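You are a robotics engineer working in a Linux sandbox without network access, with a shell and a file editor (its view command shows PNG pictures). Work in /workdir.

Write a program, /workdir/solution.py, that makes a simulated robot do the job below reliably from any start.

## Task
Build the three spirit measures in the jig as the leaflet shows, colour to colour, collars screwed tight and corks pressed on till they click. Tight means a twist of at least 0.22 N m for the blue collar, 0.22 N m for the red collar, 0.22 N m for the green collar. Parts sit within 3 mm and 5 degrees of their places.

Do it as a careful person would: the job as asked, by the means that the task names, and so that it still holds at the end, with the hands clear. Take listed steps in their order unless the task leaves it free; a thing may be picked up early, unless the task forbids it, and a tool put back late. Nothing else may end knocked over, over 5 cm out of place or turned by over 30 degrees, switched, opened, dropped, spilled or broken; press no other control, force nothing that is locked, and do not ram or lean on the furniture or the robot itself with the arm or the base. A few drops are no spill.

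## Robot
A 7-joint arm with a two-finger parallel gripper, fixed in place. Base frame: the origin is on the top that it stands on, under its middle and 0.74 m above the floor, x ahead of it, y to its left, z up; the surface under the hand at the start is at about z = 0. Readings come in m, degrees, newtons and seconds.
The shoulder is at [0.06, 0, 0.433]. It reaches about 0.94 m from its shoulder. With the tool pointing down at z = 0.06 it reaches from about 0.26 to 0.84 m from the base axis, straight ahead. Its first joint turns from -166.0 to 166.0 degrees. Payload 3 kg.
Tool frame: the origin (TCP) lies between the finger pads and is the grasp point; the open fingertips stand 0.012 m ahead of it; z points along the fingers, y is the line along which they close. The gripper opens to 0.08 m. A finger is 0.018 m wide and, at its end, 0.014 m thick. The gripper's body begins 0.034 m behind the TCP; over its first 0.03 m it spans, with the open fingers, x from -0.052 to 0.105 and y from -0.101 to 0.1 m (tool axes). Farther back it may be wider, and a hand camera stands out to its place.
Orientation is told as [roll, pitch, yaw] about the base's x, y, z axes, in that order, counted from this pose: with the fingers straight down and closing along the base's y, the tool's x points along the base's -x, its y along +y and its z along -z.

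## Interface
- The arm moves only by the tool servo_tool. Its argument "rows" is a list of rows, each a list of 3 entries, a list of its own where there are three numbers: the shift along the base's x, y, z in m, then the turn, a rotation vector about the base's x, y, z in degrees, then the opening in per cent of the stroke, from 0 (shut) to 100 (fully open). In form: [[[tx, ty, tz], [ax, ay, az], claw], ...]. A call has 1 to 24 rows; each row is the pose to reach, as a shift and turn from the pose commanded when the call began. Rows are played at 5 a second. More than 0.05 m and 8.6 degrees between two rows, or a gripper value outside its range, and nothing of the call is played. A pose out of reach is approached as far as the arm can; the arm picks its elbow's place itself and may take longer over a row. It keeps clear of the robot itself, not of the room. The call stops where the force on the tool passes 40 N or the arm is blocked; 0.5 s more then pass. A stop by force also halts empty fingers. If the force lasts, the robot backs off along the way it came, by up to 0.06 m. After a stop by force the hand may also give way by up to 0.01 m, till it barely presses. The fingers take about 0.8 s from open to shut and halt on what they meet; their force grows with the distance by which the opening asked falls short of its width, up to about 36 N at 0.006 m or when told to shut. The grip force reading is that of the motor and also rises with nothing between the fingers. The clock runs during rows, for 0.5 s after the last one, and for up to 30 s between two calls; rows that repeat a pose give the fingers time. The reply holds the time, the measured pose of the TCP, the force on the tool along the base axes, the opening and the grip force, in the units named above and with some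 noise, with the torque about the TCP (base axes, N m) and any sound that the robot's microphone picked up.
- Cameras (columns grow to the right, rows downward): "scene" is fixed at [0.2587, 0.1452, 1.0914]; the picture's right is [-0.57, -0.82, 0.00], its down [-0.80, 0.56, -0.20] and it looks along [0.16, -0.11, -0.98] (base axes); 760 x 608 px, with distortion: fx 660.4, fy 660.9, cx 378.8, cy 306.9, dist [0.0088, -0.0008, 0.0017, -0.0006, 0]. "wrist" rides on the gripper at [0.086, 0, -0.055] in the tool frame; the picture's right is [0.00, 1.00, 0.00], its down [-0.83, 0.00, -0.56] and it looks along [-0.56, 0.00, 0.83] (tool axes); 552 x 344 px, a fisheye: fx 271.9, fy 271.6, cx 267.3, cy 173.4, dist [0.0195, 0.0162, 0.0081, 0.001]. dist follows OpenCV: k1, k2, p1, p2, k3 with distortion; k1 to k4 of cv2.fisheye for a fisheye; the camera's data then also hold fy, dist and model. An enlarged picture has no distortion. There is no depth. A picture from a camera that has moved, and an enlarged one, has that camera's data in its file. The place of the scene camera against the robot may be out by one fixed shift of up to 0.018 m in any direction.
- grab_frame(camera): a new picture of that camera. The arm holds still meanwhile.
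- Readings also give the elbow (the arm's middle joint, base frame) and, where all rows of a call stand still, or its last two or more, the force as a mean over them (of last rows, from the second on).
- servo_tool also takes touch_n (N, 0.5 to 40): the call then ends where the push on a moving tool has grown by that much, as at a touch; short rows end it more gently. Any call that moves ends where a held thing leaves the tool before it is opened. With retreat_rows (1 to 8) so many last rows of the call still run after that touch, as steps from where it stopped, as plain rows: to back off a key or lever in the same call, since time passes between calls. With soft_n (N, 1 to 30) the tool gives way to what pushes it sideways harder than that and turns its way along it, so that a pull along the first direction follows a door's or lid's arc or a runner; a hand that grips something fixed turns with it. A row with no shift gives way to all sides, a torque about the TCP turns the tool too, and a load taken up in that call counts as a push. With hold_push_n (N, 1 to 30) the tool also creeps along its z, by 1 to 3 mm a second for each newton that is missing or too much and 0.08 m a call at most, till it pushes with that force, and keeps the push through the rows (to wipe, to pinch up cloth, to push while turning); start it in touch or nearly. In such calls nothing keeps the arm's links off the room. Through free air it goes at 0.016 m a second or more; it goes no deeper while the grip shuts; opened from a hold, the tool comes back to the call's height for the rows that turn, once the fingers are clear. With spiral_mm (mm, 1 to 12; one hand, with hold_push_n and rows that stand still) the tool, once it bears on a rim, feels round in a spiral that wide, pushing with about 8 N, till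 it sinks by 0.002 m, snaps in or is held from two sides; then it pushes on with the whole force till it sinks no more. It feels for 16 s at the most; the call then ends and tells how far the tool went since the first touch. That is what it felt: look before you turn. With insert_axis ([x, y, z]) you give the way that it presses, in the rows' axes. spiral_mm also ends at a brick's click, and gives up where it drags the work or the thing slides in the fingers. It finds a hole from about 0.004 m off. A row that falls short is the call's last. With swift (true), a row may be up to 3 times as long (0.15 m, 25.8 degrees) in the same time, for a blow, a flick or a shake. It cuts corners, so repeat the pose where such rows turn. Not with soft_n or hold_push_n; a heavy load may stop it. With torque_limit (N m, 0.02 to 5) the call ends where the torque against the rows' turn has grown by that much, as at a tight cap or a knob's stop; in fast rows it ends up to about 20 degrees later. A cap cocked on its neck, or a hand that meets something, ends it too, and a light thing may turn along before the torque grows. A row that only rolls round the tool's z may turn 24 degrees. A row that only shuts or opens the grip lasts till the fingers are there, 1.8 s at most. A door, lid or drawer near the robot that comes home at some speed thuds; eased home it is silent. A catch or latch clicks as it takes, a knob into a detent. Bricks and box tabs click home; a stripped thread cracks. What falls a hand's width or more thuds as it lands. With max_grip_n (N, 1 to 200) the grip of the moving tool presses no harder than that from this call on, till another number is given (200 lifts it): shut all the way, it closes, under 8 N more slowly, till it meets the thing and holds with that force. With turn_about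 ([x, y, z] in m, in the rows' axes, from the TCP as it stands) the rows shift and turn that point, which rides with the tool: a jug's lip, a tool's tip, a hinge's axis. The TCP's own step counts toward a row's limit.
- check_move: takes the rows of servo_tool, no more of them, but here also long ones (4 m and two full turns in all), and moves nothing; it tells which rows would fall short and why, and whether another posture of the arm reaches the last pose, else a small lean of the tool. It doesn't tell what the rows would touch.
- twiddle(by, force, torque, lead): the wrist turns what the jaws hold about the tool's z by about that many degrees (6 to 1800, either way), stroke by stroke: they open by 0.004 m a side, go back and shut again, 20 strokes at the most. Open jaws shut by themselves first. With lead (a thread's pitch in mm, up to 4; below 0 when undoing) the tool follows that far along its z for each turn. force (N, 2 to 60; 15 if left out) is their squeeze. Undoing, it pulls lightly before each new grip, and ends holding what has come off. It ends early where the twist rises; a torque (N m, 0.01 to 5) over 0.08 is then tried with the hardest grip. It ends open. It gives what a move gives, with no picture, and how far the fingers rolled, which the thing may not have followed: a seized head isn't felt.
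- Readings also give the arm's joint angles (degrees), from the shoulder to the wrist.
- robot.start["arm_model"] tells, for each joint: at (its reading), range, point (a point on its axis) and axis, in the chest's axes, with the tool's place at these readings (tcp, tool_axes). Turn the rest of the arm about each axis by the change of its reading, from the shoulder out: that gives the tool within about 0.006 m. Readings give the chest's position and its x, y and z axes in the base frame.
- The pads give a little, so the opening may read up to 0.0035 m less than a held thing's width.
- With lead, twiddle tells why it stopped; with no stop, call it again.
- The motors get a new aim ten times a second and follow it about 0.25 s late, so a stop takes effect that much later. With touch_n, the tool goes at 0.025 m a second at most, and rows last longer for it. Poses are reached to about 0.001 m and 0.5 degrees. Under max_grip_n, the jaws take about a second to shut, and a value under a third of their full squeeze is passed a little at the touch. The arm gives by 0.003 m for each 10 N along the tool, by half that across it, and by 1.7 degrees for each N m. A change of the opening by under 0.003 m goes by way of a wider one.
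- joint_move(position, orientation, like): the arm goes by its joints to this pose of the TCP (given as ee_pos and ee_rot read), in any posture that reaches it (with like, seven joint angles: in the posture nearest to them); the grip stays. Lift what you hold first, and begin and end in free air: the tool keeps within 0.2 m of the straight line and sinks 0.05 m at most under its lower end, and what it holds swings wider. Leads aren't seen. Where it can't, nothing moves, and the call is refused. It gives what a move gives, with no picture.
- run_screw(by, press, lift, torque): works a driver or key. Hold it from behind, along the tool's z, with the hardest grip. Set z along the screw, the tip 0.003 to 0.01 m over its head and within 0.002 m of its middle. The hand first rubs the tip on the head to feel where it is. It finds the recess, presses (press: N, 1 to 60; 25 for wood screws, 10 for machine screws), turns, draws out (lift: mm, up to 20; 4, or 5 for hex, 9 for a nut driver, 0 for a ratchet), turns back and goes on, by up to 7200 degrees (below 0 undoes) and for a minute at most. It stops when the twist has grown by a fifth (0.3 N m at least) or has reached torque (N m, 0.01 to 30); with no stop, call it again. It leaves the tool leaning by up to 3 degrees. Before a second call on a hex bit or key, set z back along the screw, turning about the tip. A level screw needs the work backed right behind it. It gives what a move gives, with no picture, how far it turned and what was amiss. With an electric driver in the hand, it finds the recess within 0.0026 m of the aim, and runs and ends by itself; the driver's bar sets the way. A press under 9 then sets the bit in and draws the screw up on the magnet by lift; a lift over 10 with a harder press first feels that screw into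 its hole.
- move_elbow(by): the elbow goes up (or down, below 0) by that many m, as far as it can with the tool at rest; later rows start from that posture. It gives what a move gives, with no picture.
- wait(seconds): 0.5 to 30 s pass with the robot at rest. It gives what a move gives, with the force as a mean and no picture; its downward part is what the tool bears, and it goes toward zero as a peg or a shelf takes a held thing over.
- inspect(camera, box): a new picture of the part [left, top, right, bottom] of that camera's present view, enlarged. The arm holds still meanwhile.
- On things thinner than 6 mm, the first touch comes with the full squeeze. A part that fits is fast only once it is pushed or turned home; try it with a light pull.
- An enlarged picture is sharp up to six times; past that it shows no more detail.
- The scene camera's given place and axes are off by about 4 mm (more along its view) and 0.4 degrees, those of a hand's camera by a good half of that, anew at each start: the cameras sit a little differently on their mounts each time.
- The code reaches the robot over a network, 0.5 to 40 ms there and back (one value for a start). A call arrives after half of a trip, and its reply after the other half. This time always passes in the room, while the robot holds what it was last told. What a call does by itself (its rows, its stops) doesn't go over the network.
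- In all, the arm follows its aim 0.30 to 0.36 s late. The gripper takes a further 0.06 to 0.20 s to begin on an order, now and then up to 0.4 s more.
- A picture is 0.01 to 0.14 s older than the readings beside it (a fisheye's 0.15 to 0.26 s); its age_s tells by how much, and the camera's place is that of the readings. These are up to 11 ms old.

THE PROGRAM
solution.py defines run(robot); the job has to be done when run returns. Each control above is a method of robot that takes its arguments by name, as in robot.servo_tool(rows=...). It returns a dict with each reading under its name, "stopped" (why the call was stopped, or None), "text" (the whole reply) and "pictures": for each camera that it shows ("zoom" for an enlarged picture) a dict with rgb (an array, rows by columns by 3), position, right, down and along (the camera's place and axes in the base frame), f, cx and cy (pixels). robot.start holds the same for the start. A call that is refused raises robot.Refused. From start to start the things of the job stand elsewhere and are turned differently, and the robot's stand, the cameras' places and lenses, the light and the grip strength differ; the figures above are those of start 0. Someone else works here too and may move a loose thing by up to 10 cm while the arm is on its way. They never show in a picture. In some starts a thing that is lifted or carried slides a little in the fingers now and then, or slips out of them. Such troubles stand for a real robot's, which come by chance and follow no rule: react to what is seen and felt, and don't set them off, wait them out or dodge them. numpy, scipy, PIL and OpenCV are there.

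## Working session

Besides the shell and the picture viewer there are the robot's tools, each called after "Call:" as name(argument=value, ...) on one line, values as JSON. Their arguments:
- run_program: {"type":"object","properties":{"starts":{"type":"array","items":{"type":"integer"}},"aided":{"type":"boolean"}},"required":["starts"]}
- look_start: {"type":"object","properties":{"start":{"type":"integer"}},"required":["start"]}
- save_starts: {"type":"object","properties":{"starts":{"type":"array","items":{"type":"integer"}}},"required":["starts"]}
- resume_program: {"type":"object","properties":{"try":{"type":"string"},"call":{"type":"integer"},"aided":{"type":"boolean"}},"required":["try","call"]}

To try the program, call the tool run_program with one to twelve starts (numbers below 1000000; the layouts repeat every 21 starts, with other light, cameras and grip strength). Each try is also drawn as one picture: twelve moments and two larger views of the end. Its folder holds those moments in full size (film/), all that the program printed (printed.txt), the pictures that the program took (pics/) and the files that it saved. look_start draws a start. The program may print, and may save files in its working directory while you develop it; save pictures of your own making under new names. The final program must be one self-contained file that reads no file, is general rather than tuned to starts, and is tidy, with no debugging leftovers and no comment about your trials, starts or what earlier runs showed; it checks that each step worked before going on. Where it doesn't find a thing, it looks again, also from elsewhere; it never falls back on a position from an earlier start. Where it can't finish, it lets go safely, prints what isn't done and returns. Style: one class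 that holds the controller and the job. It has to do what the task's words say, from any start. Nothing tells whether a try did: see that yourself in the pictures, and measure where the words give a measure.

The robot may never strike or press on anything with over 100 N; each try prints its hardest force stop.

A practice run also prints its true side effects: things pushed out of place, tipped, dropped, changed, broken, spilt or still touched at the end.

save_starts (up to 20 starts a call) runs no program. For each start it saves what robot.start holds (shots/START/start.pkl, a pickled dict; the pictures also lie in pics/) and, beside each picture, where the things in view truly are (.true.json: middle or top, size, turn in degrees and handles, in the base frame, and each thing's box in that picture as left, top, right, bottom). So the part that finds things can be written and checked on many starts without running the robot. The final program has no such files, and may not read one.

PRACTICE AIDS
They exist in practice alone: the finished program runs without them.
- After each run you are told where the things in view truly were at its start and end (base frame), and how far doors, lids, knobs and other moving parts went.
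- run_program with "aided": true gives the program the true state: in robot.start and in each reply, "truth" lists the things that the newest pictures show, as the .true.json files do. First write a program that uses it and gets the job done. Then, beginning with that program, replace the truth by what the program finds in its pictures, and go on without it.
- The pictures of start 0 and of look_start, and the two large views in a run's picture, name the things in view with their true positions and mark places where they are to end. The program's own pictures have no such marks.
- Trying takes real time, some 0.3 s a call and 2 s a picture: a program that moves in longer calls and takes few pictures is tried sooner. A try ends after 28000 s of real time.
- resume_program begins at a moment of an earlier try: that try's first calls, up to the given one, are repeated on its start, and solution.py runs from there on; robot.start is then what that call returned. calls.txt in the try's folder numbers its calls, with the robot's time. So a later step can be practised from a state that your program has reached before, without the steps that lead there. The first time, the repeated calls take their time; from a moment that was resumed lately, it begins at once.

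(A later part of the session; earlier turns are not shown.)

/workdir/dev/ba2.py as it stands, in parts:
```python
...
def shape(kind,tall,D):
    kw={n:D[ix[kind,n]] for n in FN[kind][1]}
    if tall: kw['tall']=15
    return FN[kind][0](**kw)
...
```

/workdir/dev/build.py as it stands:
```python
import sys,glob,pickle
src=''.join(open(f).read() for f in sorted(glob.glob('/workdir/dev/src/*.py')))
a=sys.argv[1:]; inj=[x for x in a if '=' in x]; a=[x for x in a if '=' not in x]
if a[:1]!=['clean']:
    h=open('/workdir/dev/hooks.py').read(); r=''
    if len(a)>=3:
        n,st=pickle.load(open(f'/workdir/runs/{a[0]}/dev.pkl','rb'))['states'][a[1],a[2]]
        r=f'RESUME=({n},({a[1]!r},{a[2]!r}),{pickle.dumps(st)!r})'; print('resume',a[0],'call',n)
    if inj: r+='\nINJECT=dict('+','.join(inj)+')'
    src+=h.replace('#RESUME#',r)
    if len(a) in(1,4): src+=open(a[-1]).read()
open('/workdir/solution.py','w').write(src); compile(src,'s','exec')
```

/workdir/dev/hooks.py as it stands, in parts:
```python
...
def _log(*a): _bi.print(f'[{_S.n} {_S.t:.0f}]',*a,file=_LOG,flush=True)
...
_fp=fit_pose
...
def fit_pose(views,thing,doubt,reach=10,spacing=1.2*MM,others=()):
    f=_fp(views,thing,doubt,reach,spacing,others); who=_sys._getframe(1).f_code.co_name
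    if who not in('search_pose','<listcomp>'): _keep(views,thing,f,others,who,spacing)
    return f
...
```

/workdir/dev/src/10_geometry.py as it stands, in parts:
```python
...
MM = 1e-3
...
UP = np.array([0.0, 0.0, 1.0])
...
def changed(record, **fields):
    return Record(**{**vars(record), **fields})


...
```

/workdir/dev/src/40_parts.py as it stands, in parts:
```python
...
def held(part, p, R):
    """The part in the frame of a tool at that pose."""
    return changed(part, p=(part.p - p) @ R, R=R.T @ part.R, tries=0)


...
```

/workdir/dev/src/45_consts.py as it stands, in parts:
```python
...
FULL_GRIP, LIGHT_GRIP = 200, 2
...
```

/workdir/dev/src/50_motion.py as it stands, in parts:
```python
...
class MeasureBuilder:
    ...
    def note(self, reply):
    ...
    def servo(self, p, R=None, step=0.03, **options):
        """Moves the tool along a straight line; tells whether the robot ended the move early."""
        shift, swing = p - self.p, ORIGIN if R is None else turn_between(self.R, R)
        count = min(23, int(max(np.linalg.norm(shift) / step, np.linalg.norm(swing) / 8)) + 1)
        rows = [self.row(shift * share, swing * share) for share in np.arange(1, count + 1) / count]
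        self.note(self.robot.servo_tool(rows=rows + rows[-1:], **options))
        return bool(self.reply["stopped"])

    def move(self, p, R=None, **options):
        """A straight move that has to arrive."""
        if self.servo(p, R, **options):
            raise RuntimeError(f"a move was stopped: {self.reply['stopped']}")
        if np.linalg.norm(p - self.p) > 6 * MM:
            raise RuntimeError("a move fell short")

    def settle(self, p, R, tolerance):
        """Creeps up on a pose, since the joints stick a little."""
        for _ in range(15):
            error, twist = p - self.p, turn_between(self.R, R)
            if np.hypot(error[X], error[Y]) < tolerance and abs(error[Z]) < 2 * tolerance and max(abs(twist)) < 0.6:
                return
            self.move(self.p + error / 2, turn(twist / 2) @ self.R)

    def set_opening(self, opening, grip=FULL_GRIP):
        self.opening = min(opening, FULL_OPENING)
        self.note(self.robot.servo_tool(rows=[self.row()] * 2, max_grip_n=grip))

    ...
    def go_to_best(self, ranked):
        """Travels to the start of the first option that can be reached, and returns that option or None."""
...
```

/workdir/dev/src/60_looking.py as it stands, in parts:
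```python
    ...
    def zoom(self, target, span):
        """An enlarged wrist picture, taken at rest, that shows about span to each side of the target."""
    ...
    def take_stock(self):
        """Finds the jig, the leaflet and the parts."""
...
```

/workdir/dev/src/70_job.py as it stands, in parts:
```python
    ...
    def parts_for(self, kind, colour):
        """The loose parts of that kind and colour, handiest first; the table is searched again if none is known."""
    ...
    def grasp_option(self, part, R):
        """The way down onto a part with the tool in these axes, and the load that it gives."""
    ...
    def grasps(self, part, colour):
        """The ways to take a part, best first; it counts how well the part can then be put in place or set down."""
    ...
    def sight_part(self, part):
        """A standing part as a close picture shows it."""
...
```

```bash
cd /workdir/dev && cat > lg.sh <<'E'
#!/bin/bash
# lg.sh run "colour kind"
awk -v a="===== $2" 'index($0,a){f=1;print;next} f&&/=====/{exit} f' /workdir/runs/$1/log.txt | grep -v " at \[\|search_pose\|recognise " | sed -e 's/servo_tool STOP stopped in row/STOP/; s/fall 0 //; s/  */ /g; s/\[ /[/g' | cut -c1-${3:-150}
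E
chmod +x lg.sh; ./lg.sh 025_start4 "red body"; ./lg.sh 025_start4 "green body"; ./lg.sh 025_start4 "blue tube";  ./lg.sh 025_start4 "red spacer"; ./lg.sh 025_start6 "blue plunger"
```

```text
[73 157] ===== red body call 73
[73 157] -- attempt 1 call 73
[76 177] way fetch 60 cost 2.4 gap 94 tilt 0 [78 28 3 114 -2 37 -68]
[79 179] fit006 sight_part body p [159.7 601.5 0. ] d [-0.2 0.1 0. ] rot [0. 0. -0.1] sup 0.75
[83 189] STOP 4: the held thing left the tool None [0.1601, 0.602, 0.2087] [-0.9, 0.1, 0.6] 0.0
[83 189] red body: the body is not in the fingers
[86 192] -- attempt 2 call 86
[95 204] candidates 3 ['body'] 5 ['body red [162, 602, 45] lean 0 0.78', 'body red [91, 328, 20] lean 84 0.08', 'body green [110, 594, 45] lean 0 0.04
[111 261] fit007 study body p [161.8 601.9 0.7] d [0.2 -0.5 0.7] rot [-0.2 -0.1 -0.7] sup 0.76
[111 261] truth red valve body [0.162, 0.602, 0.082] yaw 45.0 tilt 0
[111 261] -- attempt 3 call 111
[113 280] way fetch 59 cost 2.4 gap 101 tilt 0 [79 29 1 114 -1 38 91]
[118 289] red body: the body is not in the fingers
[121 292] -- attempt 4 call 121
[130 307] candidates 3 ['body'] 6 ['body red [160, 603, 45] lean 0 0.77', 'body green [34, 383, 35] lean 108 -0.01', 'body green [88, 618, 35] lean 10
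[144 356] fit008 study body p [159.4 603.4 0.9] d [-0.3 0.6 0.9] rot [0.1 -0.2 1.7] sup 0.73
[144 356] truth red valve body [0.159, 0.603, 0.082] yaw 32.0 tilt 0
[144 356] -- attempt 5 call 144
[146 382] way fetch 60 cost 2.9 gap 94 tilt 0 [71 29 10 114 -8 38 -128]
[157 409] way deliver 2 cost 2.4 gap 33 tilt 0 [85 11 -63 157 -151 -20 -143]
[159 410] fit009 measure_load body p [0.5 -0.1 141.4] d [-0.3 -0.1 0.5] rot [0.2 -0.1 -0.2] sup 0.75
[162 416] STOP 6: touch None [0.2586, 0.1163, 0.1496] [-0.3, 0.7, 0.8] 0.0069
[162 416] let go body red [259, 117, 53] lean 0 force [-0.3, 0.7, 0.8] w 0.0069
[167 421] fit010 glance_at body p [258.2 116.5 8.6] d [0.1 -0.2 0.6] rot [-0. 0.2 -0.2] sup 0.83
[167 421] RESULT red body drop None ok attempts 5 264s
[167 421] ===== green body call 167
[167 421] -- attempt 1 call 167
[172 453] way fetch 21 cost 6.8 gap 19 tilt 46 [110 18 2 136 26 68 16]
[175 455] fit011 sight_part body p [-143.6 303.7 0. ] d [0.1 -0.2 0. ] rot [0. 0. 1.2] sup 0.82
[180 465] green body: the body is not in the fingers
[183 468] -- attempt 2 call 183
[183 468] no way look_at 0
[190 482] candidates 2 ['body'] 4 ['body green [-146, 291, 45] lean 0 0.68', 'body green [36, 268, 21] lean 96 0.13', 'body blue [-13, 281, 20] lean 8
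[190 482] no way look_at 0
[194 520] no way look_at 0
[194 520] no way look_at 0
[197 523] no way look_at 0
[197 523] fit012 study body p [-147.9 290.7 -0.7] d [-2.1 -0.3 -0.7] rot [0.8 -0.3 2.1] sup 0.84
[197 523] truth green valve body [-0.147, 0.291, 0.075] yaw 32.0 tilt 0
[197 523] -- attempt 3 call 197
[198 547] way fetch 14 cost 5.8 gap 22 tilt 46 [111 15 0 142 36 63 19]
[206 563] way deliver 1 cost 0.7 gap 67 tilt 47 [26 15 -21 147 18 67 1]
[208 564] fit013 measure_load body p [-94. 0. 84.] d [-1.7 0. -1. ] rot [-0.1 -0.1 0.4] sup 0.74
[220 579] STOP 6: touch None [0.3243, 0.0497, 0.1329] [-1.0, -0.7, 1.2] 0.0071
[220 579] let go body green [326, 50, 52] lean 0 force [-1.0, -0.7, 1.2] w 0.0071
[225 585] fit014 glance_at body p [325.9 50.3 8.5] d [0.3 0.4 0.5] rot [0. -0.2 0.2] sup 0.87
[225 585] RESULT green body drop None ok attempts 3 164s
[408 982] ===== blue tube call 408
[408 982] -- attempt 1 call 408
[410 990] way fetch 120 cost 4.9 gap 42 tilt 12 [42 31 -17 135 -110 -8 -65]
[413 993] fit040 sight_part spacer p [410. 235.3 0. ] d [-0.1 0. 0. ] rot [0. 0. 0.] sup 0.03
[413 993] blue tube: the tube is not where it was
[416 998] -- attempt 2 call 416
[426 1014] candidates 3 ['tube'] 16 ['tube [308, 250, 22] lean 0 0.64', 'tube [492, 166, 22] lean 0 0.46', 'tube [520, 254, 18] lean 90 0.45', 'tube [
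[435 1057] fit041 study tube p [307.1 250.3 -0. ] d [-0.9 0.7 -0. ] rot [-0. 0.1 0.1] sup 0.68
[435 1057] truth sight tube [0.307, 0.25, 0.022] yaw 109.0 tilt 0
[435 1057] -- attempt 3 call 435
[436 1084] way fetch 120 cost 4.7 gap 38 tilt 0 [34 22 2 158 -41 1 -155]
[442 1096] REFUSED joint_move it found no way there; nothing moved [6.5, 10.2, 31.8, 157.5, -79.7, -7.0, -154.4] [-16. -1. 57. 158. -115. -17. -156.]
[444 1099] like [-16. -1. 57. 158. -115. -17. -156.] [-1.5, -0.8, 43.0, 157.5, -116.5, -16.6, -154.6]
[444 1099] REFUSED joint_move it found no way there; nothing moved [-1.5, -0.8, 43.0, 157.5, -116.5, -16.6, -154.6] [-39. -13. 83. 158. -150. -27. -15
[446 1102] way deliver 28 cost 4.5 gap 25 tilt 0 fall 4 [-39 -13 83 158 -150 -27 -158]
[448 1103] fit042 measure_load tube p [-1.2 0.2 49. ] d [-0.7 0.2 2. ] rot [0.2 -0.6 0. ] sup 0.58
[448 1103] fit043 measure_body body p [190.3 184.1 8. ] d [0. -0.4 0. ] rot [-0. -0. 0.] sup 0.84
[450 1110] let go tube [193, 183, 102] lean 0 force [-1.6, 0.9, 3.1] w 0.0349
[455 1116] fit044 glance_at tube p [191.5 183.3 74.9] d [1. -0.9 -0.1] rot [-0.1 0. -0. ] sup 0.73
[455 1116] RESULT blue tube drop None ok attempts 3 133s
[575 1441] ===== red spacer call 575
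[575 1441] -- attempt 1 call 575
[578 1454] like [-7. -1. 17. 164. 122. -15. -147.] [4.7, -1.7, 5.5, 165.2, 119.1, -14.7, -144.2]
[579 1456] way fetch 43 cost 5.0 gap 13 tilt 12 [-19 32 23 155 122 -13 -119]
[582 1458] fit055 sight_part spacer p [251.2 -42.1 0. ] d [-0. -0.1 0. ] rot [0. 0. 0.] sup 0.88
[588 1475] joint_move STOP None thud [0.4372, -0.0772, 0.1541] [-0.1, 0.4, 0.4] 0.0
[588 1475] red spacer: the spacer is not in the fingers
[591 1478] -- attempt 2 call 591
[601 1495] candidates 3 ['spacer'] 18 ['spacer [641, 42, 11] lean 0 0.71', 'spacer [238, 54, 26] lean 90 0.57', 'spacer [221, 70, 26] lean 90 0.56', '
[611 1541] fit056 study spacer p [643.9 43.8 20.8] d [2.9 1.7 20.8] rot [-163.9 -74.3 0.1] sup 0.60
[611 1541] truth spacer ring [0.644, 0.044, 0.011] yaw 72.0 tilt 180
[611 1541] truth blue cork [0.642, 0.075, 0.015] yaw 69.0 tilt 0
[611 1541] -- attempt 3 call 611
[612 1575] way fetch 146 cost 38.5 gap 16 tilt 12 [-5 44 8 112 14 27 -116]
[616 1583] no way deliver 0
[619 1592] way set_down 133 cost 14.5 gap 8 tilt 80 [-13 56 -5 100 -44 95 -20]
[620 1595] let go spacer [424, -281, 51] lean 88 force [0.2, 0.0, -0.4] w 0.0357
[634 1616] candidates 3 ['spacer'] 3 ['spacer [425, -278, 11] lean 0 0.50', 'spacer [522, -135, 18] lean 90 0.24', 'spacer [348, -118, 18] lean 90 0.1
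[644 1651] fit057 study spacer p [434. -275.9 17.9] d [9.4 1.8 17.9] rot [43.8 -78.6 1.1] sup 0.67
[644 1651] truth spacer ring [0.425, -0.281, 0.018] yaw -60.0 tilt 90
[644 1651] -- attempt 4 call 644
[646 1682] way fetch 30 cost 4.8 gap 25 tilt 32 [-62 34 20 135 78 21 28]
[655 1700] way deliver 3 cost 0.9 gap 23 tilt 58 [31 13 6 147 -8 79 -182]
[657 1702] fit058 measure_load spacer p [11. 0.2 15.6] d [-0.2 0.2 -0. ] rot [0.1 -0.3 -0. ] sup 0.62
[657 1702] fit059 measure_body body p [257.6 116.5 8. ] d [-0. 0. 0.] rot [0. 0. -0.] sup 0.85
[660 1709] STOP 4: touch None [0.2631, 0.1216, 0.1323] [0.0, 0.4, -0.3] 0.0354
[660 1709] let go spacer [258, 116, 126] lean 0 force [0.0, 0.4, -0.3] w 0.0354
[665 1714] fit060 glance_at spacer p [257.7 116.6 112.7] d [-0. -0.1 -0.1] rot [0.2 0. -0. ] sup 0.81
[665 1714] RESULT red spacer drop None ok attempts 4 273s
[603 1738] ===== blue plunger call 603
[603 1738] -- attempt 1 call 603
[605 1753] way fetch 31 cost 37.1 gap 8 tilt 39 [69 29 10 149 -36 44 4]
[610 1761] no way deliver 0
[613 1770] way set_down 65 cost 8.2 gap 8 tilt 80 [81 54 -7 104 -69 82 -23]
[614 1773] let go plunger [382, 438, 43] lean 58 force [1.5, 0.5, 0.2] w 0.0136
[628 1792] candidates 3 ['plunger'] 12 ['plunger [400, 428, 10] lean 100 0.66', 'plunger [254, 370, 10] lean 100 0.44', 'plunger [288, 343, 18] lean 1
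[637 1833] fit038 study plunger p [388.6 435.4 11.1] d [-0.3 0.6 -0.9] rot [-0.3 -0.4 0.2] sup 0.73
[637 1833] truth plunger [0.4, 0.429, 0.009] yaw 57.0 tilt 100
[637 1833] -- attempt 2 call 637
[640 1859] way fetch 45 cost 5.1 gap 16 tilt 39 [36 45 7 110 44 49 34]
[648 1876] way deliver 25 cost 0.5 gap 38 tilt 60 [42 30 5 120 13 89 -170]
[650 1877] fit039 measure_load plunger p [13.2 0.1 16.7] d [0.3 0.1 -0.5] rot [0.1 0.3 -0. ] sup 0.98
[650 1877] fit040 measure_body body p [265.2 295.2 8. ] d [-0.1 -0.1 0. ] rot [0.1 -0. 0. ] sup 0.89
[657 1888] STOP 18: touch None [0.2723, 0.2999, 0.1016] [0.7, -0.2, 0.6] 0.013
[657 1888] let go plunger [265, 296, 95] lean 0 force [0.7, -0.2, 0.6] w 0.013
[662 1894] fit041 glance_at plunger p [265. 295.5 82.1] d [-0.1 0.3 -0.1] rot [-0.1 0.2 0. ] sup 0.98
[662 1894] RESULT blue plunger drop None ok attempts 2 156s
```

```bash
cd /workdir/runs && sed -n '77,85p' 025_start4/calls.txt | cut -c1-400; ls 025_start4 | grep -v "^fit\|^setback"; grep -c . 020_start4/log.txt; tail -3 020_start4/log.txt | cut -c1-200; grep -h "body:" 020_start*/log.txt 02[12]*/log.txt 01[89]*/log.txt | cut -c1-120; head -c 1500 025_start4/printed.txt; tail -5 025_start5/log.txt | cut -c1-200
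```

```text
77 178.2 s servo_tool
78 179.4 s wait
79 179.4 s inspect
80 184.9 s servo_tool
81 186.0 s servo_tool
82 187.5 s servo_tool
83 189.4 s servo_tool
84 189.4 s grab_frame
85 190.8 s servo_tool
calls.txt
dev.pkl
film
film.png
log.txt
pics
printed.txt
solution.py
158
[280 555]     no way deliver 27
[280 555] green plunger: the plunger can't be put in place as it is held
[282 555]     at [0.382 0.288 0.255] 0.0133
[119 256] green body: the body can't be put in place as it is held
[122 258] green body: the body can't be put in place as it is held
[126 266] green body: the body can't be put in place as it is held
[105 244] green body: the body can't be put in place as it is held
[108 246] green body: the body can't be put in place as it is held
[112 256] green body: the body can't be put in place as it is held
[62 127] blue body: the body can't be put in place as it is held
[95 200] red body: the body can't be put in place as it is held
[82 189] red body: the body can't be put in place as it is held
[85 200] red body: the body can't be put in place as it is held
[88 205] red body: the body can't be put in place as it is held
[88 200] red body: the body can't be put in place as it is held
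[93 209] red body: the body can't be put in place as it is held
[78 183] red body: the body can't be put in place as it is held
[81 207] red body: the body can't be put in place as it is held
[103 194] green body: the body slipped out of the fingers
[160 289] green body: no body was found
[218 400] green body: no body was found
Not done: red collar, red cork
real 4774 s cpu 1917
[118 335]   DROP body red [467, -42, 152] lean 23
[120 338] red body: the body is not in the fingers
[121 338]     at [ 0.43 -0.04  0.24] 0.0002
[122 339]   -- attempt 2 call 122
[132 354]     candidates 3 ['body'] 30 ['body red [556, 36, 20] lean 84 0.63', 'body red [555, 37, 20] lean 84 0.60', 'body red [277, 87, 45] lean 0 0.30', 'body blue [427, 56, 67] lean 0 0.30'] lowes
```

```bash
cd /workdir/dev && cat > exp4.py <<'E'
def EXPERIMENT(b):
    b.take_stock(); part=b.parts_for('body','red')[0]
    way=b.go_to_best(b.grasps(part,'red')); R=way.path[0][1]; b.set_opening(way.opening)
    for k in range(14):
        part=b.sight_part(part); (above,_),*_,(p,_)=b.grasp_option(part,R).path
        b.move(p+UP*MM,R,touch_n=10); b.settle(p,R,0.8*MM); b.set_opening(0); r=b.reply
        b.servo(above,R,step=0.03 if k%2==0 else 0.008); r2=b.reply; b.note(b.robot.wait(seconds=1))
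        _log('LIFT',k,r['gripper_width'],r['grip_force'],r['contact_force'],'->',r2['stopped'],r2['gripper_width'],b.reply['grip_force'],b.reply['contact_force'])
        if b.width>2*MM: b.servo(p,R,touch_n=3); b.set_opening(0,LIGHT_GRIP); b.set_opening(0.02,LIGHT_GRIP)
        b.set_opening(way.opening); b.move(above,R)
E
python build.py 025_start4 body red exp4.py
```

```text
resume 025_start4 call 73
```

Call:
resume_program(try="025_start4", call=73)

```text
start 4: the program ran to its end; ended at 317 s after 89 calls; force stops 0; side effects: none; picture: runs/026_start4/film.png
truly, at the start (base frame, m): blue valve body middle [0.008, 0.419, 0.075], turned -177.0 degrees; seal ring middle [0.074, 0.298, 0.004], turned 101.0 degrees; plunger middle [0.375, 0.155, 0.013], turned 180.0 degrees; sight tube middle [0.485, 0.16, 0.022], turned -57.0 degrees; red valve body middle [0.16, 0.601, 0.082], turned 55.0 degrees; plunger middle [0.135, 0.435, 0.013], turned -4.0 degrees; sight tube middle [0.402, 0.247, 0.022], turned 109.0 degrees; spacer ring middle [0.251, -0.042, 0.011], turned 67.0 degrees; green valve body middle [-0.143, 0.304, 0.075], turned 39.0 degrees; seal ring middle [0.308, 0.312, 0.004], turned -150.0 degrees; plunger middle [-0.001, 0.522, 0.013], turned 129.0 degrees; sight tube middle [0.559, 0.004, 0.022], turned -127.0 degrees; blue collar middle [0.336, -0.104, 0.007], turned 42.0 degrees; blue cork middle [0.642, 0.072, 0.015], turned 68.0 degrees; red collar middle [0.597, -0.064, 0.007], turned 112.0 degrees; red cork middle [0.687, 0.008, 0.015], turned 53.0 degrees
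truly, at the end (base frame, m): blue valve body middle [0.191, 0.184, 0.083], turned -45.0 degrees; seal ring middle [0.074, 0.298, 0.004], turned 101.0 degrees; plunger middle [0.375, 0.155, 0.013], turned 180.0 degrees; sight tube middle [0.485, 0.16, 0.022], turned -57.0 degrees; red valve body middle [0.11, 0.501, 0.023], turned 124.0 degrees; seal ring middle [0.027, 0.246, 0.004], turned 128.0 degrees; plunger middle [0.135, 0.435, 0.013], turned -4.0 degrees; sight tube middle [0.402, 0.247, 0.022], turned 109.0 degrees; spacer ring middle [0.251, -0.042, 0.011], turned 67.0 degrees; green valve body middle [-0.143, 0.304, 0.075], turned 39.0 degrees; seal ring middle [0.308, 0.312, 0.004], turned -150.0 degrees; plunger middle [-0.001, 0.522, 0.013], turned 129.0 degrees; sight tube middle [0.559, 0.004, 0.022], turned -127.0 degrees; blue collar middle [0.336, -0.104, 0.007], turned 42.0 degrees; blue cork middle [0.642, 0.072, 0.015], turned 68.0 degrees; red collar middle [0.597, -0.064, 0.007], turned 112.0 degrees
EXC 162 RuntimeError('the body is not where it was') (1211, 'sight_part')
real 187 s cpu 18
```

```bash
cd /workdir/runs && grep "LIFT\|STOP\|sight_part" 026_start4/log.txt | cut -c1-200
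```

```text
[81 174]     fit001 sight_part body p [159.7 601.4   0. ] d [-0.1  0.   0. ] rot [0.  0.  1.5] sup 0.80
[85 184] servo_tool STOP stopped in row 4: the held thing left the tool None [0.1601, 0.6014, 0.2088] [0.0, -0.1, 0.1] 0.0
[86 186] LIFT 0 0.0069 21.8 [-0.7, 0.5, -0.1] -> stopped in row 4: the held thing left the tool; the commanded pose is now the measured one 0.0 15.6 [0.6, -0.5, 0.4]
[90 190]     fit002 sight_part body p [160.  602.1   0. ] d [ 0.3 -0.2  0. ] rot [ 0.   0.  -0.6] sup 0.80
[96 203] LIFT 1 0.0069 22.2 [0.4, 0.0, -0.4] -> None 0.0064 22.3 [0.1, -0.6, 0.0]
[97 206] servo_tool STOP stopped in row 3: touch None [0.1591, 0.6025, 0.1718] [0.6, 0.0, 0.6] 0.0064
[103 212]     fit003 sight_part body p [159.2 601.9   0. ] d [ 0.1 -0.2  0. ] rot [ 0.   0.  -0.1] sup 0.81
[108 223] LIFT 2 0.0069 21.9 [0.0, 0.1, -0.9] -> None 0.0069 22.0 [-0.5, 0.1, -0.5]
[109 227] servo_tool STOP stopped in row 4: touch None [0.1607, 0.6017, 0.1407] [0.2, 0.6, 1.8] 0.0069
[115 233]     fit004 sight_part body p [160.2 601.1   0. ] d [0.1 0.  0. ] rot [0.  0.  0.5] sup 0.78
[120 246] LIFT 3 0.0071 21.7 [0.0, -0.2, 0.8] -> None 0.0071 21.8 [0.2, 0.6, -1.1]
[121 249] servo_tool STOP stopped in row 4: touch None [0.1603, 0.5993, 0.1408] [-0.1, 0.2, -0.1] 0.0071
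[127 256]     fit005 sight_part body p [160.3 599.1   0. ] d [0.2 0.5 0. ] rot [ 0.   0.  -1.6] sup 0.80
[132 267] LIFT 4 0.0069 22.1 [0.1, 1.1, -0.5] -> None 0.0069 22.7 [0.3, 0.6, -0.5]
[139 277]     fit006 sight_part body p [160.7 599.8   0. ] d [ 0.3 -0.1  0. ] rot [0.  0.  0.7] sup 0.82
[146 292] LIFT 5 0.0068 22.1 [-0.1, -0.4, 0.1] -> None 0.0068 21.9 [0.4, 0.8, -0.9]
[147 296] servo_tool STOP stopped in row 4: touch None [0.161, 0.6001, 0.1402] [-0.2, 0.1, 1.1] 0.0068
[153 302]     fit007 sight_part body p [161.6 600.6   0. ] d [ 0.1 -0.   0. ] rot [0.  0.  0.8] sup 0.80
[158 313] LIFT 6 0.0071 21.8 [-0.7, -0.3, 0.6] -> None 0.0 16.3 [0.8, 0.1, 0.4]
[162 317]     fit008 sight_part spacer p [154.2 589.4   0. ] d [0.3 0.8 0. ] rot [0. 0. 0.] sup 0.24
    part=b.sight_part(part); (above,_),*_,(p,_)=b.grasp_option(part,R).path
  File "solution.py", line 1211, in sight_part
```

```bash
cd /workdir/dev && cat > mo.py <<'E'
import sys,cv2,numpy as np
run=sys.argv[1]; ims=[cv2.imread(f'/workdir/runs/{run}/'+(f'fit{int(k):03d}.jpg' if k.isdigit() else k)) for k in sys.argv[2:]]
rows=[[]]
for im in ims:
    im=cv2.resize(im,None,fx=440/im.shape[0],fy=440/im.shape[0],interpolation=cv2.INTER_AREA)
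    if sum(a.shape[1] for a in rows[-1])+im.shape[1]>1800: rows.append([])
    rows[-1].append(im)
rows=[np.hstack(r) for r in rows]; w=max(r.shape[1] for r in rows)
cv2.imwrite('/tmp/a.png',np.vstack([np.pad(r,((0,0),(0,w-r.shape[1]),(0,0))) for r in rows]))
E
python mo.py 025_start6 13 14 16 18; ./lg.sh 025_start6 "red body" | tail -12; ./lg.sh 025_start6 "blue collar"
```

```text
[300 921] let go body red [105, 559, 46] lean 1 force [-1.1, 0.4, -0.1] w 0.007
[313 940] candidates 3 ['body'] 6 ['body red [106, 560, 45] lean 0 0.77', 'body red [111, 564, 45] lean 0 0.47', 'body green [16, 306, 20] lean 84 0.2
[327 989] fit020 study body p [105.4 558.9 0.9] d [-1. -1. 0.9] rot [0. 0. 1.6] sup 0.86
[327 989] truth red valve body [0.105, 0.559, 0.082] yaw 139.0 tilt 0
[327 989] -- attempt 9 call 327
[329 1018] way fetch 59 cost 2.5 gap 133 tilt 0 [74 22 11 125 -8 33 -146]
[333 1026] red body: the body is not in the fingers
[336 1028] -- attempt 10 call 336
[345 1043] candidates 3 ['body'] 6 ['body red [94, 547, 45] lean 0 0.78', 'body blue [217, 313, 43] lean 108 0.30', 'body red [106, 552, 35] lean 108 
[357 1092] fit021 study body p [94. 546. 0.8] d [-0.4 -0.6 0.8] rot [0. 0. 0.8] sup 0.85
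[357 1092] truth red valve body [0.094, 0.546, 0.082] yaw 123.0 tilt 0
[357 1092] RESULT red body drop 0.67 FAILED attempts 10 790s
[744 2032] ===== blue collar call 744
[744 2032] -- attempt 1 call 744
[747 2039] way fetch 16 cost 1.8 gap 17 tilt 0 [-50 29 15 161 -142 12 -92]
[750 2042] fit054 sight_part collar p [242.5 -43.2 0. ] d [-0.2 -0.1 0. ] rot [0. 0. 0.] sup 0.76
[756 2058] DROP collar blue [379, 52, 215] lean 20
[757 2060] servo_tool STOP None thud [0.377, 0.053, 0.2212] [-0.3, -0.1, -1.0] 0.0498
[758 2061] blue collar: the collar is not in the fingers
[761 2064] -- attempt 2 call 761
[771 2078] candidates 3 ['collar'] 21 ['collar blue [390, 20, 7] lean 180 0.58', 'collar green [476, -231, 7] lean 180 0.36', 'collar blue [314, 196, 
[782 2126] fit055 study collar p [386.7 21.1 22.8] d [-3. 0.6 8.8] rot [33.4 8. 1.4] sup 0.62
[782 2126] truth spacer ring [0.377, 0.055, 0.011] yaw -15.0 tilt 0
[782 2126] truth blue collar [0.386, 0.024, 0.019] yaw -31.0 tilt 37
[782 2126] -- attempt 3 call 782
[783 2156] way fetch 45 cost 35.5 gap 6 tilt 0 [3 26 7 162 24 -8 61]
[790 2168] no way deliver 0
[794 2178] way set_down 62 cost 10.1 gap 8 tilt 75 [32 53 12 105 61 75 25]
[795 2181] let go collar blue [299, 485, 47] lean 71 force [0.0, 0.5, -0.2] w 0.0427
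[809 2202] candidates 3 ['collar'] 12 ['collar blue [333, 466, 7] lean 180 0.89', 'collar red [99, 549, 7] lean 0 0.28', 'collar blue [215, 319, 30] l
[818 2244] fit056 study collar p [333.5 465.7 14.1] d [0.3 0.2 0.1] rot [-0.1 -0.3 -0. ] sup 0.61
[818 2244] truth blue collar [0.334, 0.466, 0.007] yaw 110.0 tilt 180
[818 2244] -- attempt 4 call 818
[819 2271] way fetch 477 cost 37.0 gap 15 tilt 28 [46 45 8 109 19 48 -149]
[824 2280] no way deliver 0
[827 2290] way set_down 62 cost 11.3 gap 8 tilt 75 [45 57 8 96 45 89 25]
[828 2293] let go collar blue [217, 478, 51] lean 77 force [-0.7, -0.4, -0.4] w 0.042
[837 2305] like [73. 1. -3. 135. -20. 40. -101.] [53.6, 0.8, 16.8, 135.2, -20.2, 39.5, -101.0]
[840 2310] like [73. 1. -2. 134. -1. 44. -14.] [53.2, 0.7, 18.3, 134.5, -0.6, 44.0, -13.9]
[841 2313] like [93. 1. -21. 134. 19. 48. 73.] [52.8, 0.5, 19.8, 134.0, 18.9, 47.9, 73.3]
[842 2315] like [83. 1. -11. 133. 18. 51. 64.] [52.5, 0.6, 19.9, 133.5, 17.6, 50.4, 64.4]
[845 2318] candidates 3 ['collar'] 7 ['collar blue [182, 478, 7] lean 180 0.88', 'collar red [84, 426, 7] lean 180 0.30', 'collar blue [204, 317, 30] 
[856 2355] fit057 study collar p [181.7 478.2 14. ] d [-0.1 0.1 0. ] rot [0.2 -0.2 -0. ] sup 0.61
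[856 2355] truth blue collar [0.181, 0.478, 0.007] yaw -77.0 tilt 180
[856 2355] -- attempt 5 call 856
[859 2385] way fetch 236 cost 37.1 gap 15 tilt 28 [60 41 11 119 16 44 -152]
[868 2398] no way deliver 0
[871 2406] way set_down 62 cost 11.3 gap 8 tilt 75 [53 56 0 95 50 93 22]
[872 2409] let go collar blue [215, 481, 46] lean 77 force [0.3, 0.1, -0.6] w 0.0422
[881 2423] like [64. 2. 8. 137. -3. 27. -173.] [76.2, 1.9, -4.3, 137.0, -2.2, 27.0, -173.5]
[886 2431] candidates 3 ['collar'] 10 ['collar blue [210, 482, 22] lean 90 0.69', 'collar red [81, 425, 7] lean 180 0.32', 'collar blue [209, 309, 30]
[896 2474] fit058 study collar p [217.5 481.2 22.5] d [0.9 -0.6 0.6] rot [-0. -0. -0.2] sup 0.79
[896 2474] truth blue collar [0.21, 0.481, 0.022] yaw 90.0 tilt 90
[896 2474] -- attempt 6 call 896
[899 2509] way fetch 50 cost 27.0 gap 33 tilt 0 [65 34 6 132 -13 14 82]
[906 2520] no way deliver 0
[909 2527] way set_down 108 cost 4.3 gap 8 tilt 60 [49 50 7 104 42 73 25]
[910 2530] let go collar blue [217, 479, 31] lean 30 force [0.7, 0.6, -0.6] w 0.042
[919 2542] like [70. 1. 2. 134. -9. 43. -100.] [47.2, 1.5, 24.2, 134.3, -9.7, 43.0, -99.3]
[920 2544] like [90. 2. -19. 137. -6. 28. -161.] [69.3, 1.6, 1.8, 137.0, -7.0, 28.0, -160.3]
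[924 2553] like [85. 1. -13. 132. 14. 56. 46.] [66.1, 0.7, 5.8, 132.1, 13.9, 56.0, 46.1]
[926 2554] candidates 3 ['collar'] 11 ['collar blue [228, 478, 7] lean 180 0.87', 'collar red [80, 425, 7] lean 180 0.38', 'collar blue [213, 310, 30]
[937 2601] fit059 study collar p [228.4 479. -0.2] d [0.9 0.9 -14.2] rot [121.6 132.8 -0. ] sup 0.66
[937 2601] truth blue collar [0.228, 0.479, 0.007] yaw 104.0 tilt 0
[937 2601] -- attempt 7 call 937
[938 2619] way fetch 60 cost 0.7 gap 17 tilt 0 [71 37 0 131 1 13 67]
[944 2631] way deliver 34 cost 0.4 gap 55 tilt 0 [51 1 4 163 -1 15 76]
[946 2633] fit060 measure_load collar p [0.2 0.3 13.3] d [-0.1 0.3 -0.1] rot [0.1 -0.2 -0. ] sup 0.81
[946 2633] fit061 measure_body body p [264.9 295.1 8. ] d [0.2 -0.2 0. ] rot [-0.2 0.2 0.1] sup 0.70
[951 2640] STOP 10: touch None [0.2643, 0.294, 0.136] [1.3, 0.3, 1.4] 0.0426
[951 2640] let go collar blue [264, 294, 130] lean 1 force [1.3, 0.3, 1.4] w 0.0426
[956 2646] fit062 glance_at collar p [264.9 295. 122.2] d [-0. -0.2 3.2] rot [-0. -0.3 0. ] sup 0.69
[957 2650] way tighten 29 cost 1.7 gap 56 tilt 0 [57 3 -1 163 0 14 -35]
[982 2774] twiddle STOP the twist at the wrist rose to the torque asked for None [0.2656, 0.2947, 0.1346] [-0.6, 1.0, 0.8] 0.0661
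[982 2774] twiddle stopped: the twist at the wrist rose to the torque asked for [0.2656, 0.2947, 0.1346]
[984 2791] twiddle STOP the twist at the wrist rose to the torque asked for None [0.2647, 0.2951, 0.1339] [-0.7, 0.7, 0.1] 0.0661
[984 2791] twiddle stopped: the twist at the wrist rose to the torque asked for [0.2647, 0.2951, 0.1339]
[985 2792] turned 1260
[987 2793] fit063 glance_at collar p [265. 295.2 118.7] d [0. 0.1 -0.3] rot [0. -0.2 -0. ] sup 0.65
[987 2793] RESULT blue collar drop 0.45 ok attempts 7 761s
```

View /tmp/a.png

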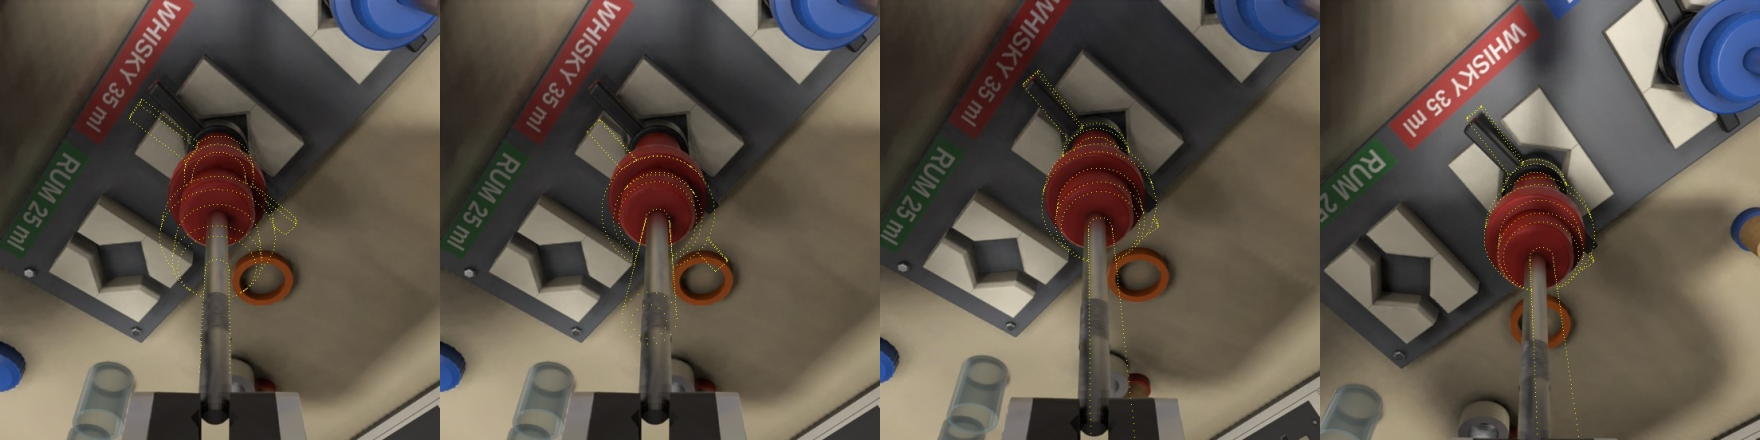

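```bash
cd /workdir/dev && grep -n '"body": Record\|grip' src_v1/4* | head -8; cat > exp4.py <<'E'
def EXPERIMENT(b):
    b.take_stock(); part=b.parts_for('body','red')[0]
    way=b.go_to_best(b.grasps(part,'red')); R=way.path[0][1]; b.set_opening(way.opening)
    for k in range(36):
        part=b.sight_part(part); (above,_),*_,(p,_)=b.grasp_option(part,R).path
        dz=(0,-0.0035,0.012)[k%3]; p=p+dz*UP
        b.move(p+UP*MM,R,touch_n=10); b.settle(p,R,0.8*MM); b.set_opening(0); r=b.reply; e=(part.p-b.p)@b.R
        b.servo(p+0.012*UP,R); b.note(b.robot.wait(seconds=2)); r2=b.reply
        before=held(part,p,R); v=b.zoom(part.p+0.06*UP,0.06)
        f=max((fit_pose([v],changed(part,p=part.p+h*UP),[MM,MM,3*MM,1,1,2],12) for h in(0,0.006,0.012)),key=lambda f:f.support)
        _log('LIFT',k,dz,np.round(e[:2]*1e3,1),r['gripper_width'],r['grip_force'],'->',r2['gripper_width'],r2['contact_force'],'z %.1f'%(f.p[2]*1e3),'%.2f'%f.support)
        if b.width>2*MM and f.p[2]>3*MM: b.servo(b.p-f.p[2]*UP,R,touch_n=3)
        b.set_opening(0,LIGHT_GRIP); b.set_opening(0.02,LIGHT_GRIP)
        b.set_opening(way.opening); b.move(above,R)
E
python build.py 025_start4 body red exp4.py
```

```text
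src_v1/40_parts.py:7:# grip: height of the TCP on the part; width: between the pads there; seat: its height on the short body;
src_v1/40_parts.py:10:    "body": Record(grip=125, width=7.2, seat=0, entry=18, paint=(17, 58), tints=COLOURS, badge=(17, 58)),
src_v1/40_parts.py:11:    "seal": Record(grip=13.5, width=39, seat=59, entry=19, paint=(17.2, 8), tints=("orange",), badge=None),
src_v1/40_parts.py:12:    "plunger": Record(grip=28, width=14.8, seat=74, entry=None, paint=(6, 26), tints=("pale",), badge=None),
src_v1/40_parts.py:13:    "tube": Record(grip=47, width=36, seat=67, entry=11, paint=(16.5, 44), tints=("pale",), badge=None),
src_v1/40_parts.py:14:    "spacer": Record(grip=26, width=36, seat=89.5, entry=10, paint=(14.5, 21), tints=("pale",), badge=None),
src_v1/40_parts.py:15:    "collar": Record(grip=13.5, width=43.4, seat=111, entry=None, paint=(12, 14), tints=COLOURS, badge=(12, 14)),
src_v1/40_parts.py:16:    "cork": Record(grip=26, width=19.8, seat=125, entry=None, paint=(6.8, 30), tints=("tan",), badge=(11.7, 8)),
resume 025_start4 call 73
```

Call:
resume_program(try="025_start4", call=73)

```text
start 4: the program ran to its end; ended at 953 s after 527 calls; force stops 0; side effects: none; picture: runs/027_start4/film.png
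truly, at the start (base frame, m): blue valve body middle [0.008, 0.419, 0.075], turned -177.0 degrees; seal ring middle [0.074, 0.298, 0.004], turned 101.0 degrees; plunger middle [0.375, 0.155, 0.013], turned 180.0 degrees; sight tube middle [0.485, 0.16, 0.022], turned -57.0 degrees; red valve body middle [0.16, 0.601, 0.082], turned 55.0 degrees; plunger middle [0.135, 0.435, 0.013], turned -4.0 degrees; sight tube middle [0.402, 0.247, 0.022], turned 109.0 degrees; spacer ring middle [0.251, -0.042, 0.011], turned 67.0 degrees; green valve body middle [-0.143, 0.304, 0.075], turned 39.0 degrees; seal ring middle [0.308, 0.312, 0.004], turned -150.0 degrees; plunger middle [-0.001, 0.522, 0.013], turned 129.0 degrees; sight tube middle [0.559, 0.004, 0.022], turned -127.0 degrees; blue collar middle [0.336, -0.104, 0.007], turned 42.0 degrees; blue cork middle [0.642, 0.072, 0.015], turned 68.0 degrees; red collar middle [0.597, -0.064, 0.007], turned 112.0 degrees; red cork middle [0.687, 0.008, 0.015], turned 53.0 degrees
truly, at the end (base frame, m): blue valve body middle [0.191, 0.184, 0.083], turned -45.0 degrees; seal ring middle [0.074, 0.298, 0.004], turned 101.0 degrees; plunger middle [0.375, 0.155, 0.013], turned 180.0 degrees; sight tube middle [0.485, 0.16, 0.022], turned -57.0 degrees; red valve body middle [0.164, 0.605, 0.082], turned 63.0 degrees; seal ring middle [0.027, 0.246, 0.004], turned 128.0 degrees; plunger middle [0.135, 0.435, 0.013], turned -4.0 degrees; sight tube middle [0.402, 0.247, 0.022], turned 109.0 degrees; spacer ring middle [0.251, -0.042, 0.011], turned 67.0 degrees; green valve body middle [-0.143, 0.304, 0.075], turned 39.0 degrees; seal ring middle [0.308, 0.312, 0.004], turned -150.0 degrees; plunger middle [-0.001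, 0.522, 0.013], turned 129.0 degrees; sight tube middle [0.559, 0.004, 0.022], turned -127.0 degrees; blue collar middle [0.336, -0.104, 0.007], turned 42.0 degrees; blue cork middle [0.642, 0.072, 0.015], turned 68.0 degrees; red collar middle [0.597, -0.064, 0.007], turned 112.0 degrees
real 600 s cpu 92
```

```bash
cd /workdir/runs && grep "LIFT\|left" 027_start4/log.txt | cut -c1-200
```

```text
[88 187] LIFT 0 0 [ 0.7 -0.2] 0.0069 21.8 -> 0.0069 [-0.2, -0.1, -0.8] z 10.3 0.83
[102 209] LIFT 1 -0.0035 [0.1 0.6] 0.007 22.1 -> 0.007 [-0.7, -0.3, -0.8] z 12.2 0.80
[121 236] LIFT 2 0.012 [-0.1 -0.3] 0.007 21.9 -> 0.007 [-0.7, 0.7, -0.2] z 12.9 0.81
[136 258] LIFT 3 0 [-0.2  0.1] 0.007 21.8 -> 0.007 [1.0, -0.1, -0.3] z 12.5 0.81
[153 284] LIFT 4 -0.0035 [-0.  -0.1] 0.0072 22.0 -> 0.0072 [-0.2, 0.3, -1.2] z 12.1 0.80
[167 304] LIFT 5 0.012 [ 0.8 -0.2] 0.0071 21.7 -> 0.0071 [-0.2, 0.5, -0.2] z 9.6 0.84
[182 326] LIFT 6 0 [ 0.7 -0.7] 0.0069 21.8 -> 0.0069 [0.9, 0.3, -1.4] z 10.0 0.83
[195 346] LIFT 7 -0.0035 [ 0.  -1.3] 0.0072 22.3 -> 0.0072 [-0.7, 0.8, 0.2] z 12.0 0.79
[209 367] LIFT 8 0.012 [ 0.5 -0.2] 0.0073 22.1 -> 0.0073 [0.0, 0.0, -0.4] z 11.4 0.80
[223 388] LIFT 9 0 [-0.4 -1.2] 0.0071 22.4 -> 0.0071 [-0.3, -0.2, -0.8] z 11.4 0.78
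[239 412] LIFT 10 -0.0035 [-0.5 -1.4] 0.0071 21.6 -> 0.0071 [0.2, 0.0, -1.5] z 12.9 0.77
[253 432] LIFT 11 0.012 [-0.1  0.4] 0.0072 22.2 -> 0.0072 [-1.1, -0.1, -1.6] z 10.3 0.85
[267 454] LIFT 12 0 [ 0.5 -0.3] 0.0072 21.7 -> 0.0072 [-1.0, 0.3, 0.1] z 11.2 0.81
[281 475] LIFT 13 -0.0035 [-0.1  1.5] 0.007 22.3 -> 0.007 [-0.4, 0.4, 0.1] z 12.0 0.81
[295 496] LIFT 14 0.012 [-0.4 -0.6] 0.0071 22.0 -> 0.0071 [-0.1, -0.1, -1.1] z 11.3 0.79
[309 517] LIFT 15 0 [-0.8 -0. ] 0.0072 22.5 -> 0.0072 [0.5, -1.0, -1.4] z 11.2 0.78
[323 538] LIFT 16 -0.0035 [ 0.1 -0.2] 0.0069 21.9 -> 0.0074 [-0.4, 0.7, -0.3] z 0.2 0.79
[336 558] LIFT 17 0.012 [-0.6  0.1] 0.0068 22.1 -> 0.0068 [-0.2, 0.6, -0.2] z 11.1 0.79
[351 580] LIFT 18 0 [0.4 0.9] 0.0071 21.9 -> 0.0071 [0.1, 0.4, -0.8] z 11.7 0.81
[365 601] LIFT 19 -0.0035 [0.  0.8] 0.0072 22.3 -> 0.0072 [0.4, 0.5, -0.9] z 10.9 0.79
[379 622] LIFT 20 0.012 [-0.  -0.3] 0.0071 22.1 -> 0.0071 [-0.4, -0.2, 0.4] z 12.2 0.80
[393 643] LIFT 21 0 [0.2 0.2] 0.0072 22.6 -> 0.0072 [0.0, 0.9, 0.3] z 12.2 0.82
[407 664] LIFT 22 -0.0035 [-0.2 -0.1] 0.007 21.7 -> 0.007 [0.1, -0.8, -0.3] z 12.0 0.82
[422 687] LIFT 23 0.012 [-0.4  0.5] 0.0072 22.3 -> 0.0072 [-0.5, 0.0, -0.8] z 11.2 0.79
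[440 712] LIFT 24 0 [-0.4 -0.5] 0.0071 21.8 -> 0.0071 [0.2, -0.5, -0.7] z 12.9 0.81
[454 734] LIFT 25 -0.0035 [-1.2 -0.4] 0.0069 21.7 -> 0.0069 [0.1, 0.0, 0.3] z 11.6 0.79
[469 756] LIFT 26 0.012 [-0.6 -0.3] 0.007 21.7 -> 0.007 [0.1, 0.4, -0.2] z 12.1 0.79
[483 778] LIFT 27 0 [-0.4  0.4] 0.0072 22.0 -> 0.0072 [-0.2, 0.2, -0.7] z 11.8 0.80
[497 799] LIFT 28 -0.0035 [ 0.3 -0.4] 0.0068 22.1 -> 0.0068 [-0.4, -0.3, -1.5] z 10.2 0.79
[511 820] LIFT 29 0.012 [-0.   0.3] 0.007 22.2 -> 0.007 [-0.3, 1.1, -0.2] z 11.8 0.79
[524 840] LIFT 30 0 [-0.9  0.1] 0.0071 21.4 -> 0.0071 [-0.7, -0.3, -0.6] z 11.8 0.77
[538 862] LIFT 31 -0.0035 [ 0.4 -0.6] 0.0072 21.8 -> 0.0072 [-0.1, 0.3, -0.1] z 12.0 0.82
[553 883] LIFT 32 0.012 [-0.4  0.7] 0.007 22.9 -> 0.007 [-0.6, 1.2, -0.9] z 11.9 0.77
[566 904] LIFT 33 0 [-0.9 -0.3] 0.0071 21.9 -> 0.0071 [-0.4, 0.0, -0.2] z 12.9 0.79
[580 925] LIFT 34 -0.0035 [-0.2 -0.2] 0.0073 22.0 -> 0.0073 [0.0, 0.1, -0.6] z 10.9 0.80
[595 946] LIFT 35 0.012 [1.2 0.7] 0.0071 21.9 -> 0.0071 [0.7, 0.4, -0.8] z 10.6 0.86
```

```bash
cd /workdir/dev && cat > exp4.py <<'E'
def EXPERIMENT(b):
    b.take_stock(); part=b.parts_for('body','red')[0]
    way=b.go_to_best(b.grasps(part,'red')); R=way.path[0][1]; b.set_opening(way.opening)
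    for k in range(30):
        part=b.sight_part(part); (above,_),*_,(p,_)=b.grasp_option(part,R).path
        dz=(0,-0.0035,0.012)[k%3]; p=p+dz*UP
        b.move(p+UP*MM,R,touch_n=10); b.settle(p,R,0.8*MM); b.set_opening(0); r=b.reply; e=(part.p-b.p)@b.R
        b.servo(p+0.034*UP,R); W=[(b.width,b.reply['grip_force'])]
        for j in range(4): b.note(b.robot.wait(seconds=0.5)); W.append((b.width,b.reply['grip_force']))
        v=b.zoom(part.p+0.06*UP,0.06)
        f=max((_fp([v],changed(part,p=part.p+h*UP),[MM,MM,3*MM,1,1,2],12) for h in np.arange(0,0.04,0.0055)),key=lambda f:f.support)
        _log('LIFT',k,dz,np.round(e[:2]*1e3,1),r['gripper_width'],'->',*['%.1f/%.0f'%(w*1e3,g) for w,g in W],'z %.1f'%(f.p[2]*1e3),'%.2f'%f.support)
        if b.width>2*MM and f.p[2]>3*MM: b.servo(b.p-f.p[2]*UP,R,touch_n=3)
        b.set_opening(0,LIGHT_GRIP); b.set_opening(0.02,LIGHT_GRIP)
        b.set_opening(way.opening); b.move(above,R)
E
python build.py 025_start4 body red exp4.py
```

```text
resume 025_start4 call 73
```

Call:
resume_program(try="025_start4", call=73)

```text
start 4: the program ran to its end; ended at 762 s after 420 calls; force stops 0; side effects: none; picture: runs/028_start4/film.png
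truly, at the start (base frame, m): blue valve body middle [0.008, 0.419, 0.075], turned -177.0 degrees; seal ring middle [0.074, 0.298, 0.004], turned 101.0 degrees; plunger middle [0.375, 0.155, 0.013], turned 180.0 degrees; sight tube middle [0.485, 0.16, 0.022], turned -57.0 degrees; red valve body middle [0.16, 0.601, 0.082], turned 55.0 degrees; plunger middle [0.135, 0.435, 0.013], turned -4.0 degrees; sight tube middle [0.402, 0.247, 0.022], turned 109.0 degrees; spacer ring middle [0.251, -0.042, 0.011], turned 67.0 degrees; green valve body middle [-0.143, 0.304, 0.075], turned 39.0 degrees; seal ring middle [0.308, 0.312, 0.004], turned -150.0 degrees; plunger middle [-0.001, 0.522, 0.013], turned 129.0 degrees; sight tube middle [0.559, 0.004, 0.022], turned -127.0 degrees; blue collar middle [0.336, -0.104, 0.007], turned 42.0 degrees; blue cork middle [0.642, 0.072, 0.015], turned 68.0 degrees; red collar middle [0.597, -0.064, 0.007], turned 112.0 degrees; red cork middle [0.687, 0.008, 0.015], turned 53.0 degrees
truly, at the end (base frame, m): blue valve body middle [0.191, 0.184, 0.083], turned -45.0 degrees; seal ring middle [0.074, 0.298, 0.004], turned 101.0 degrees; plunger middle [0.375, 0.155, 0.013], turned 180.0 degrees; sight tube middle [0.485, 0.16, 0.022], turned -57.0 degrees; red valve body middle [0.166, 0.607, 0.082], turned 58.0 degrees; seal ring middle [0.027, 0.246, 0.004], turned 128.0 degrees; plunger middle [0.135, 0.435, 0.013], turned -4.0 degrees; sight tube middle [0.402, 0.247, 0.022], turned 109.0 degrees; spacer ring middle [0.251, -0.042, 0.011], turned 67.0 degrees; green valve body middle [-0.143, 0.304, 0.075], turned 39.0 degrees; seal ring middle [0.308, 0.312, 0.004], turned -150.0 degrees; plunger middle [-0.001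, 0.522, 0.013], turned 129.0 degrees; sight tube middle [0.559, 0.004, 0.022], turned -127.0 degrees; blue collar middle [0.336, -0.104, 0.007], turned 42.0 degrees; blue cork middle [0.642, 0.072, 0.015], turned 68.0 degrees; red collar middle [0.597, -0.064, 0.007], turned 112.0 degrees
EXC 493 RuntimeError('the body is not where it was') (1211, 'sight_part')
real 502 s cpu 74
```

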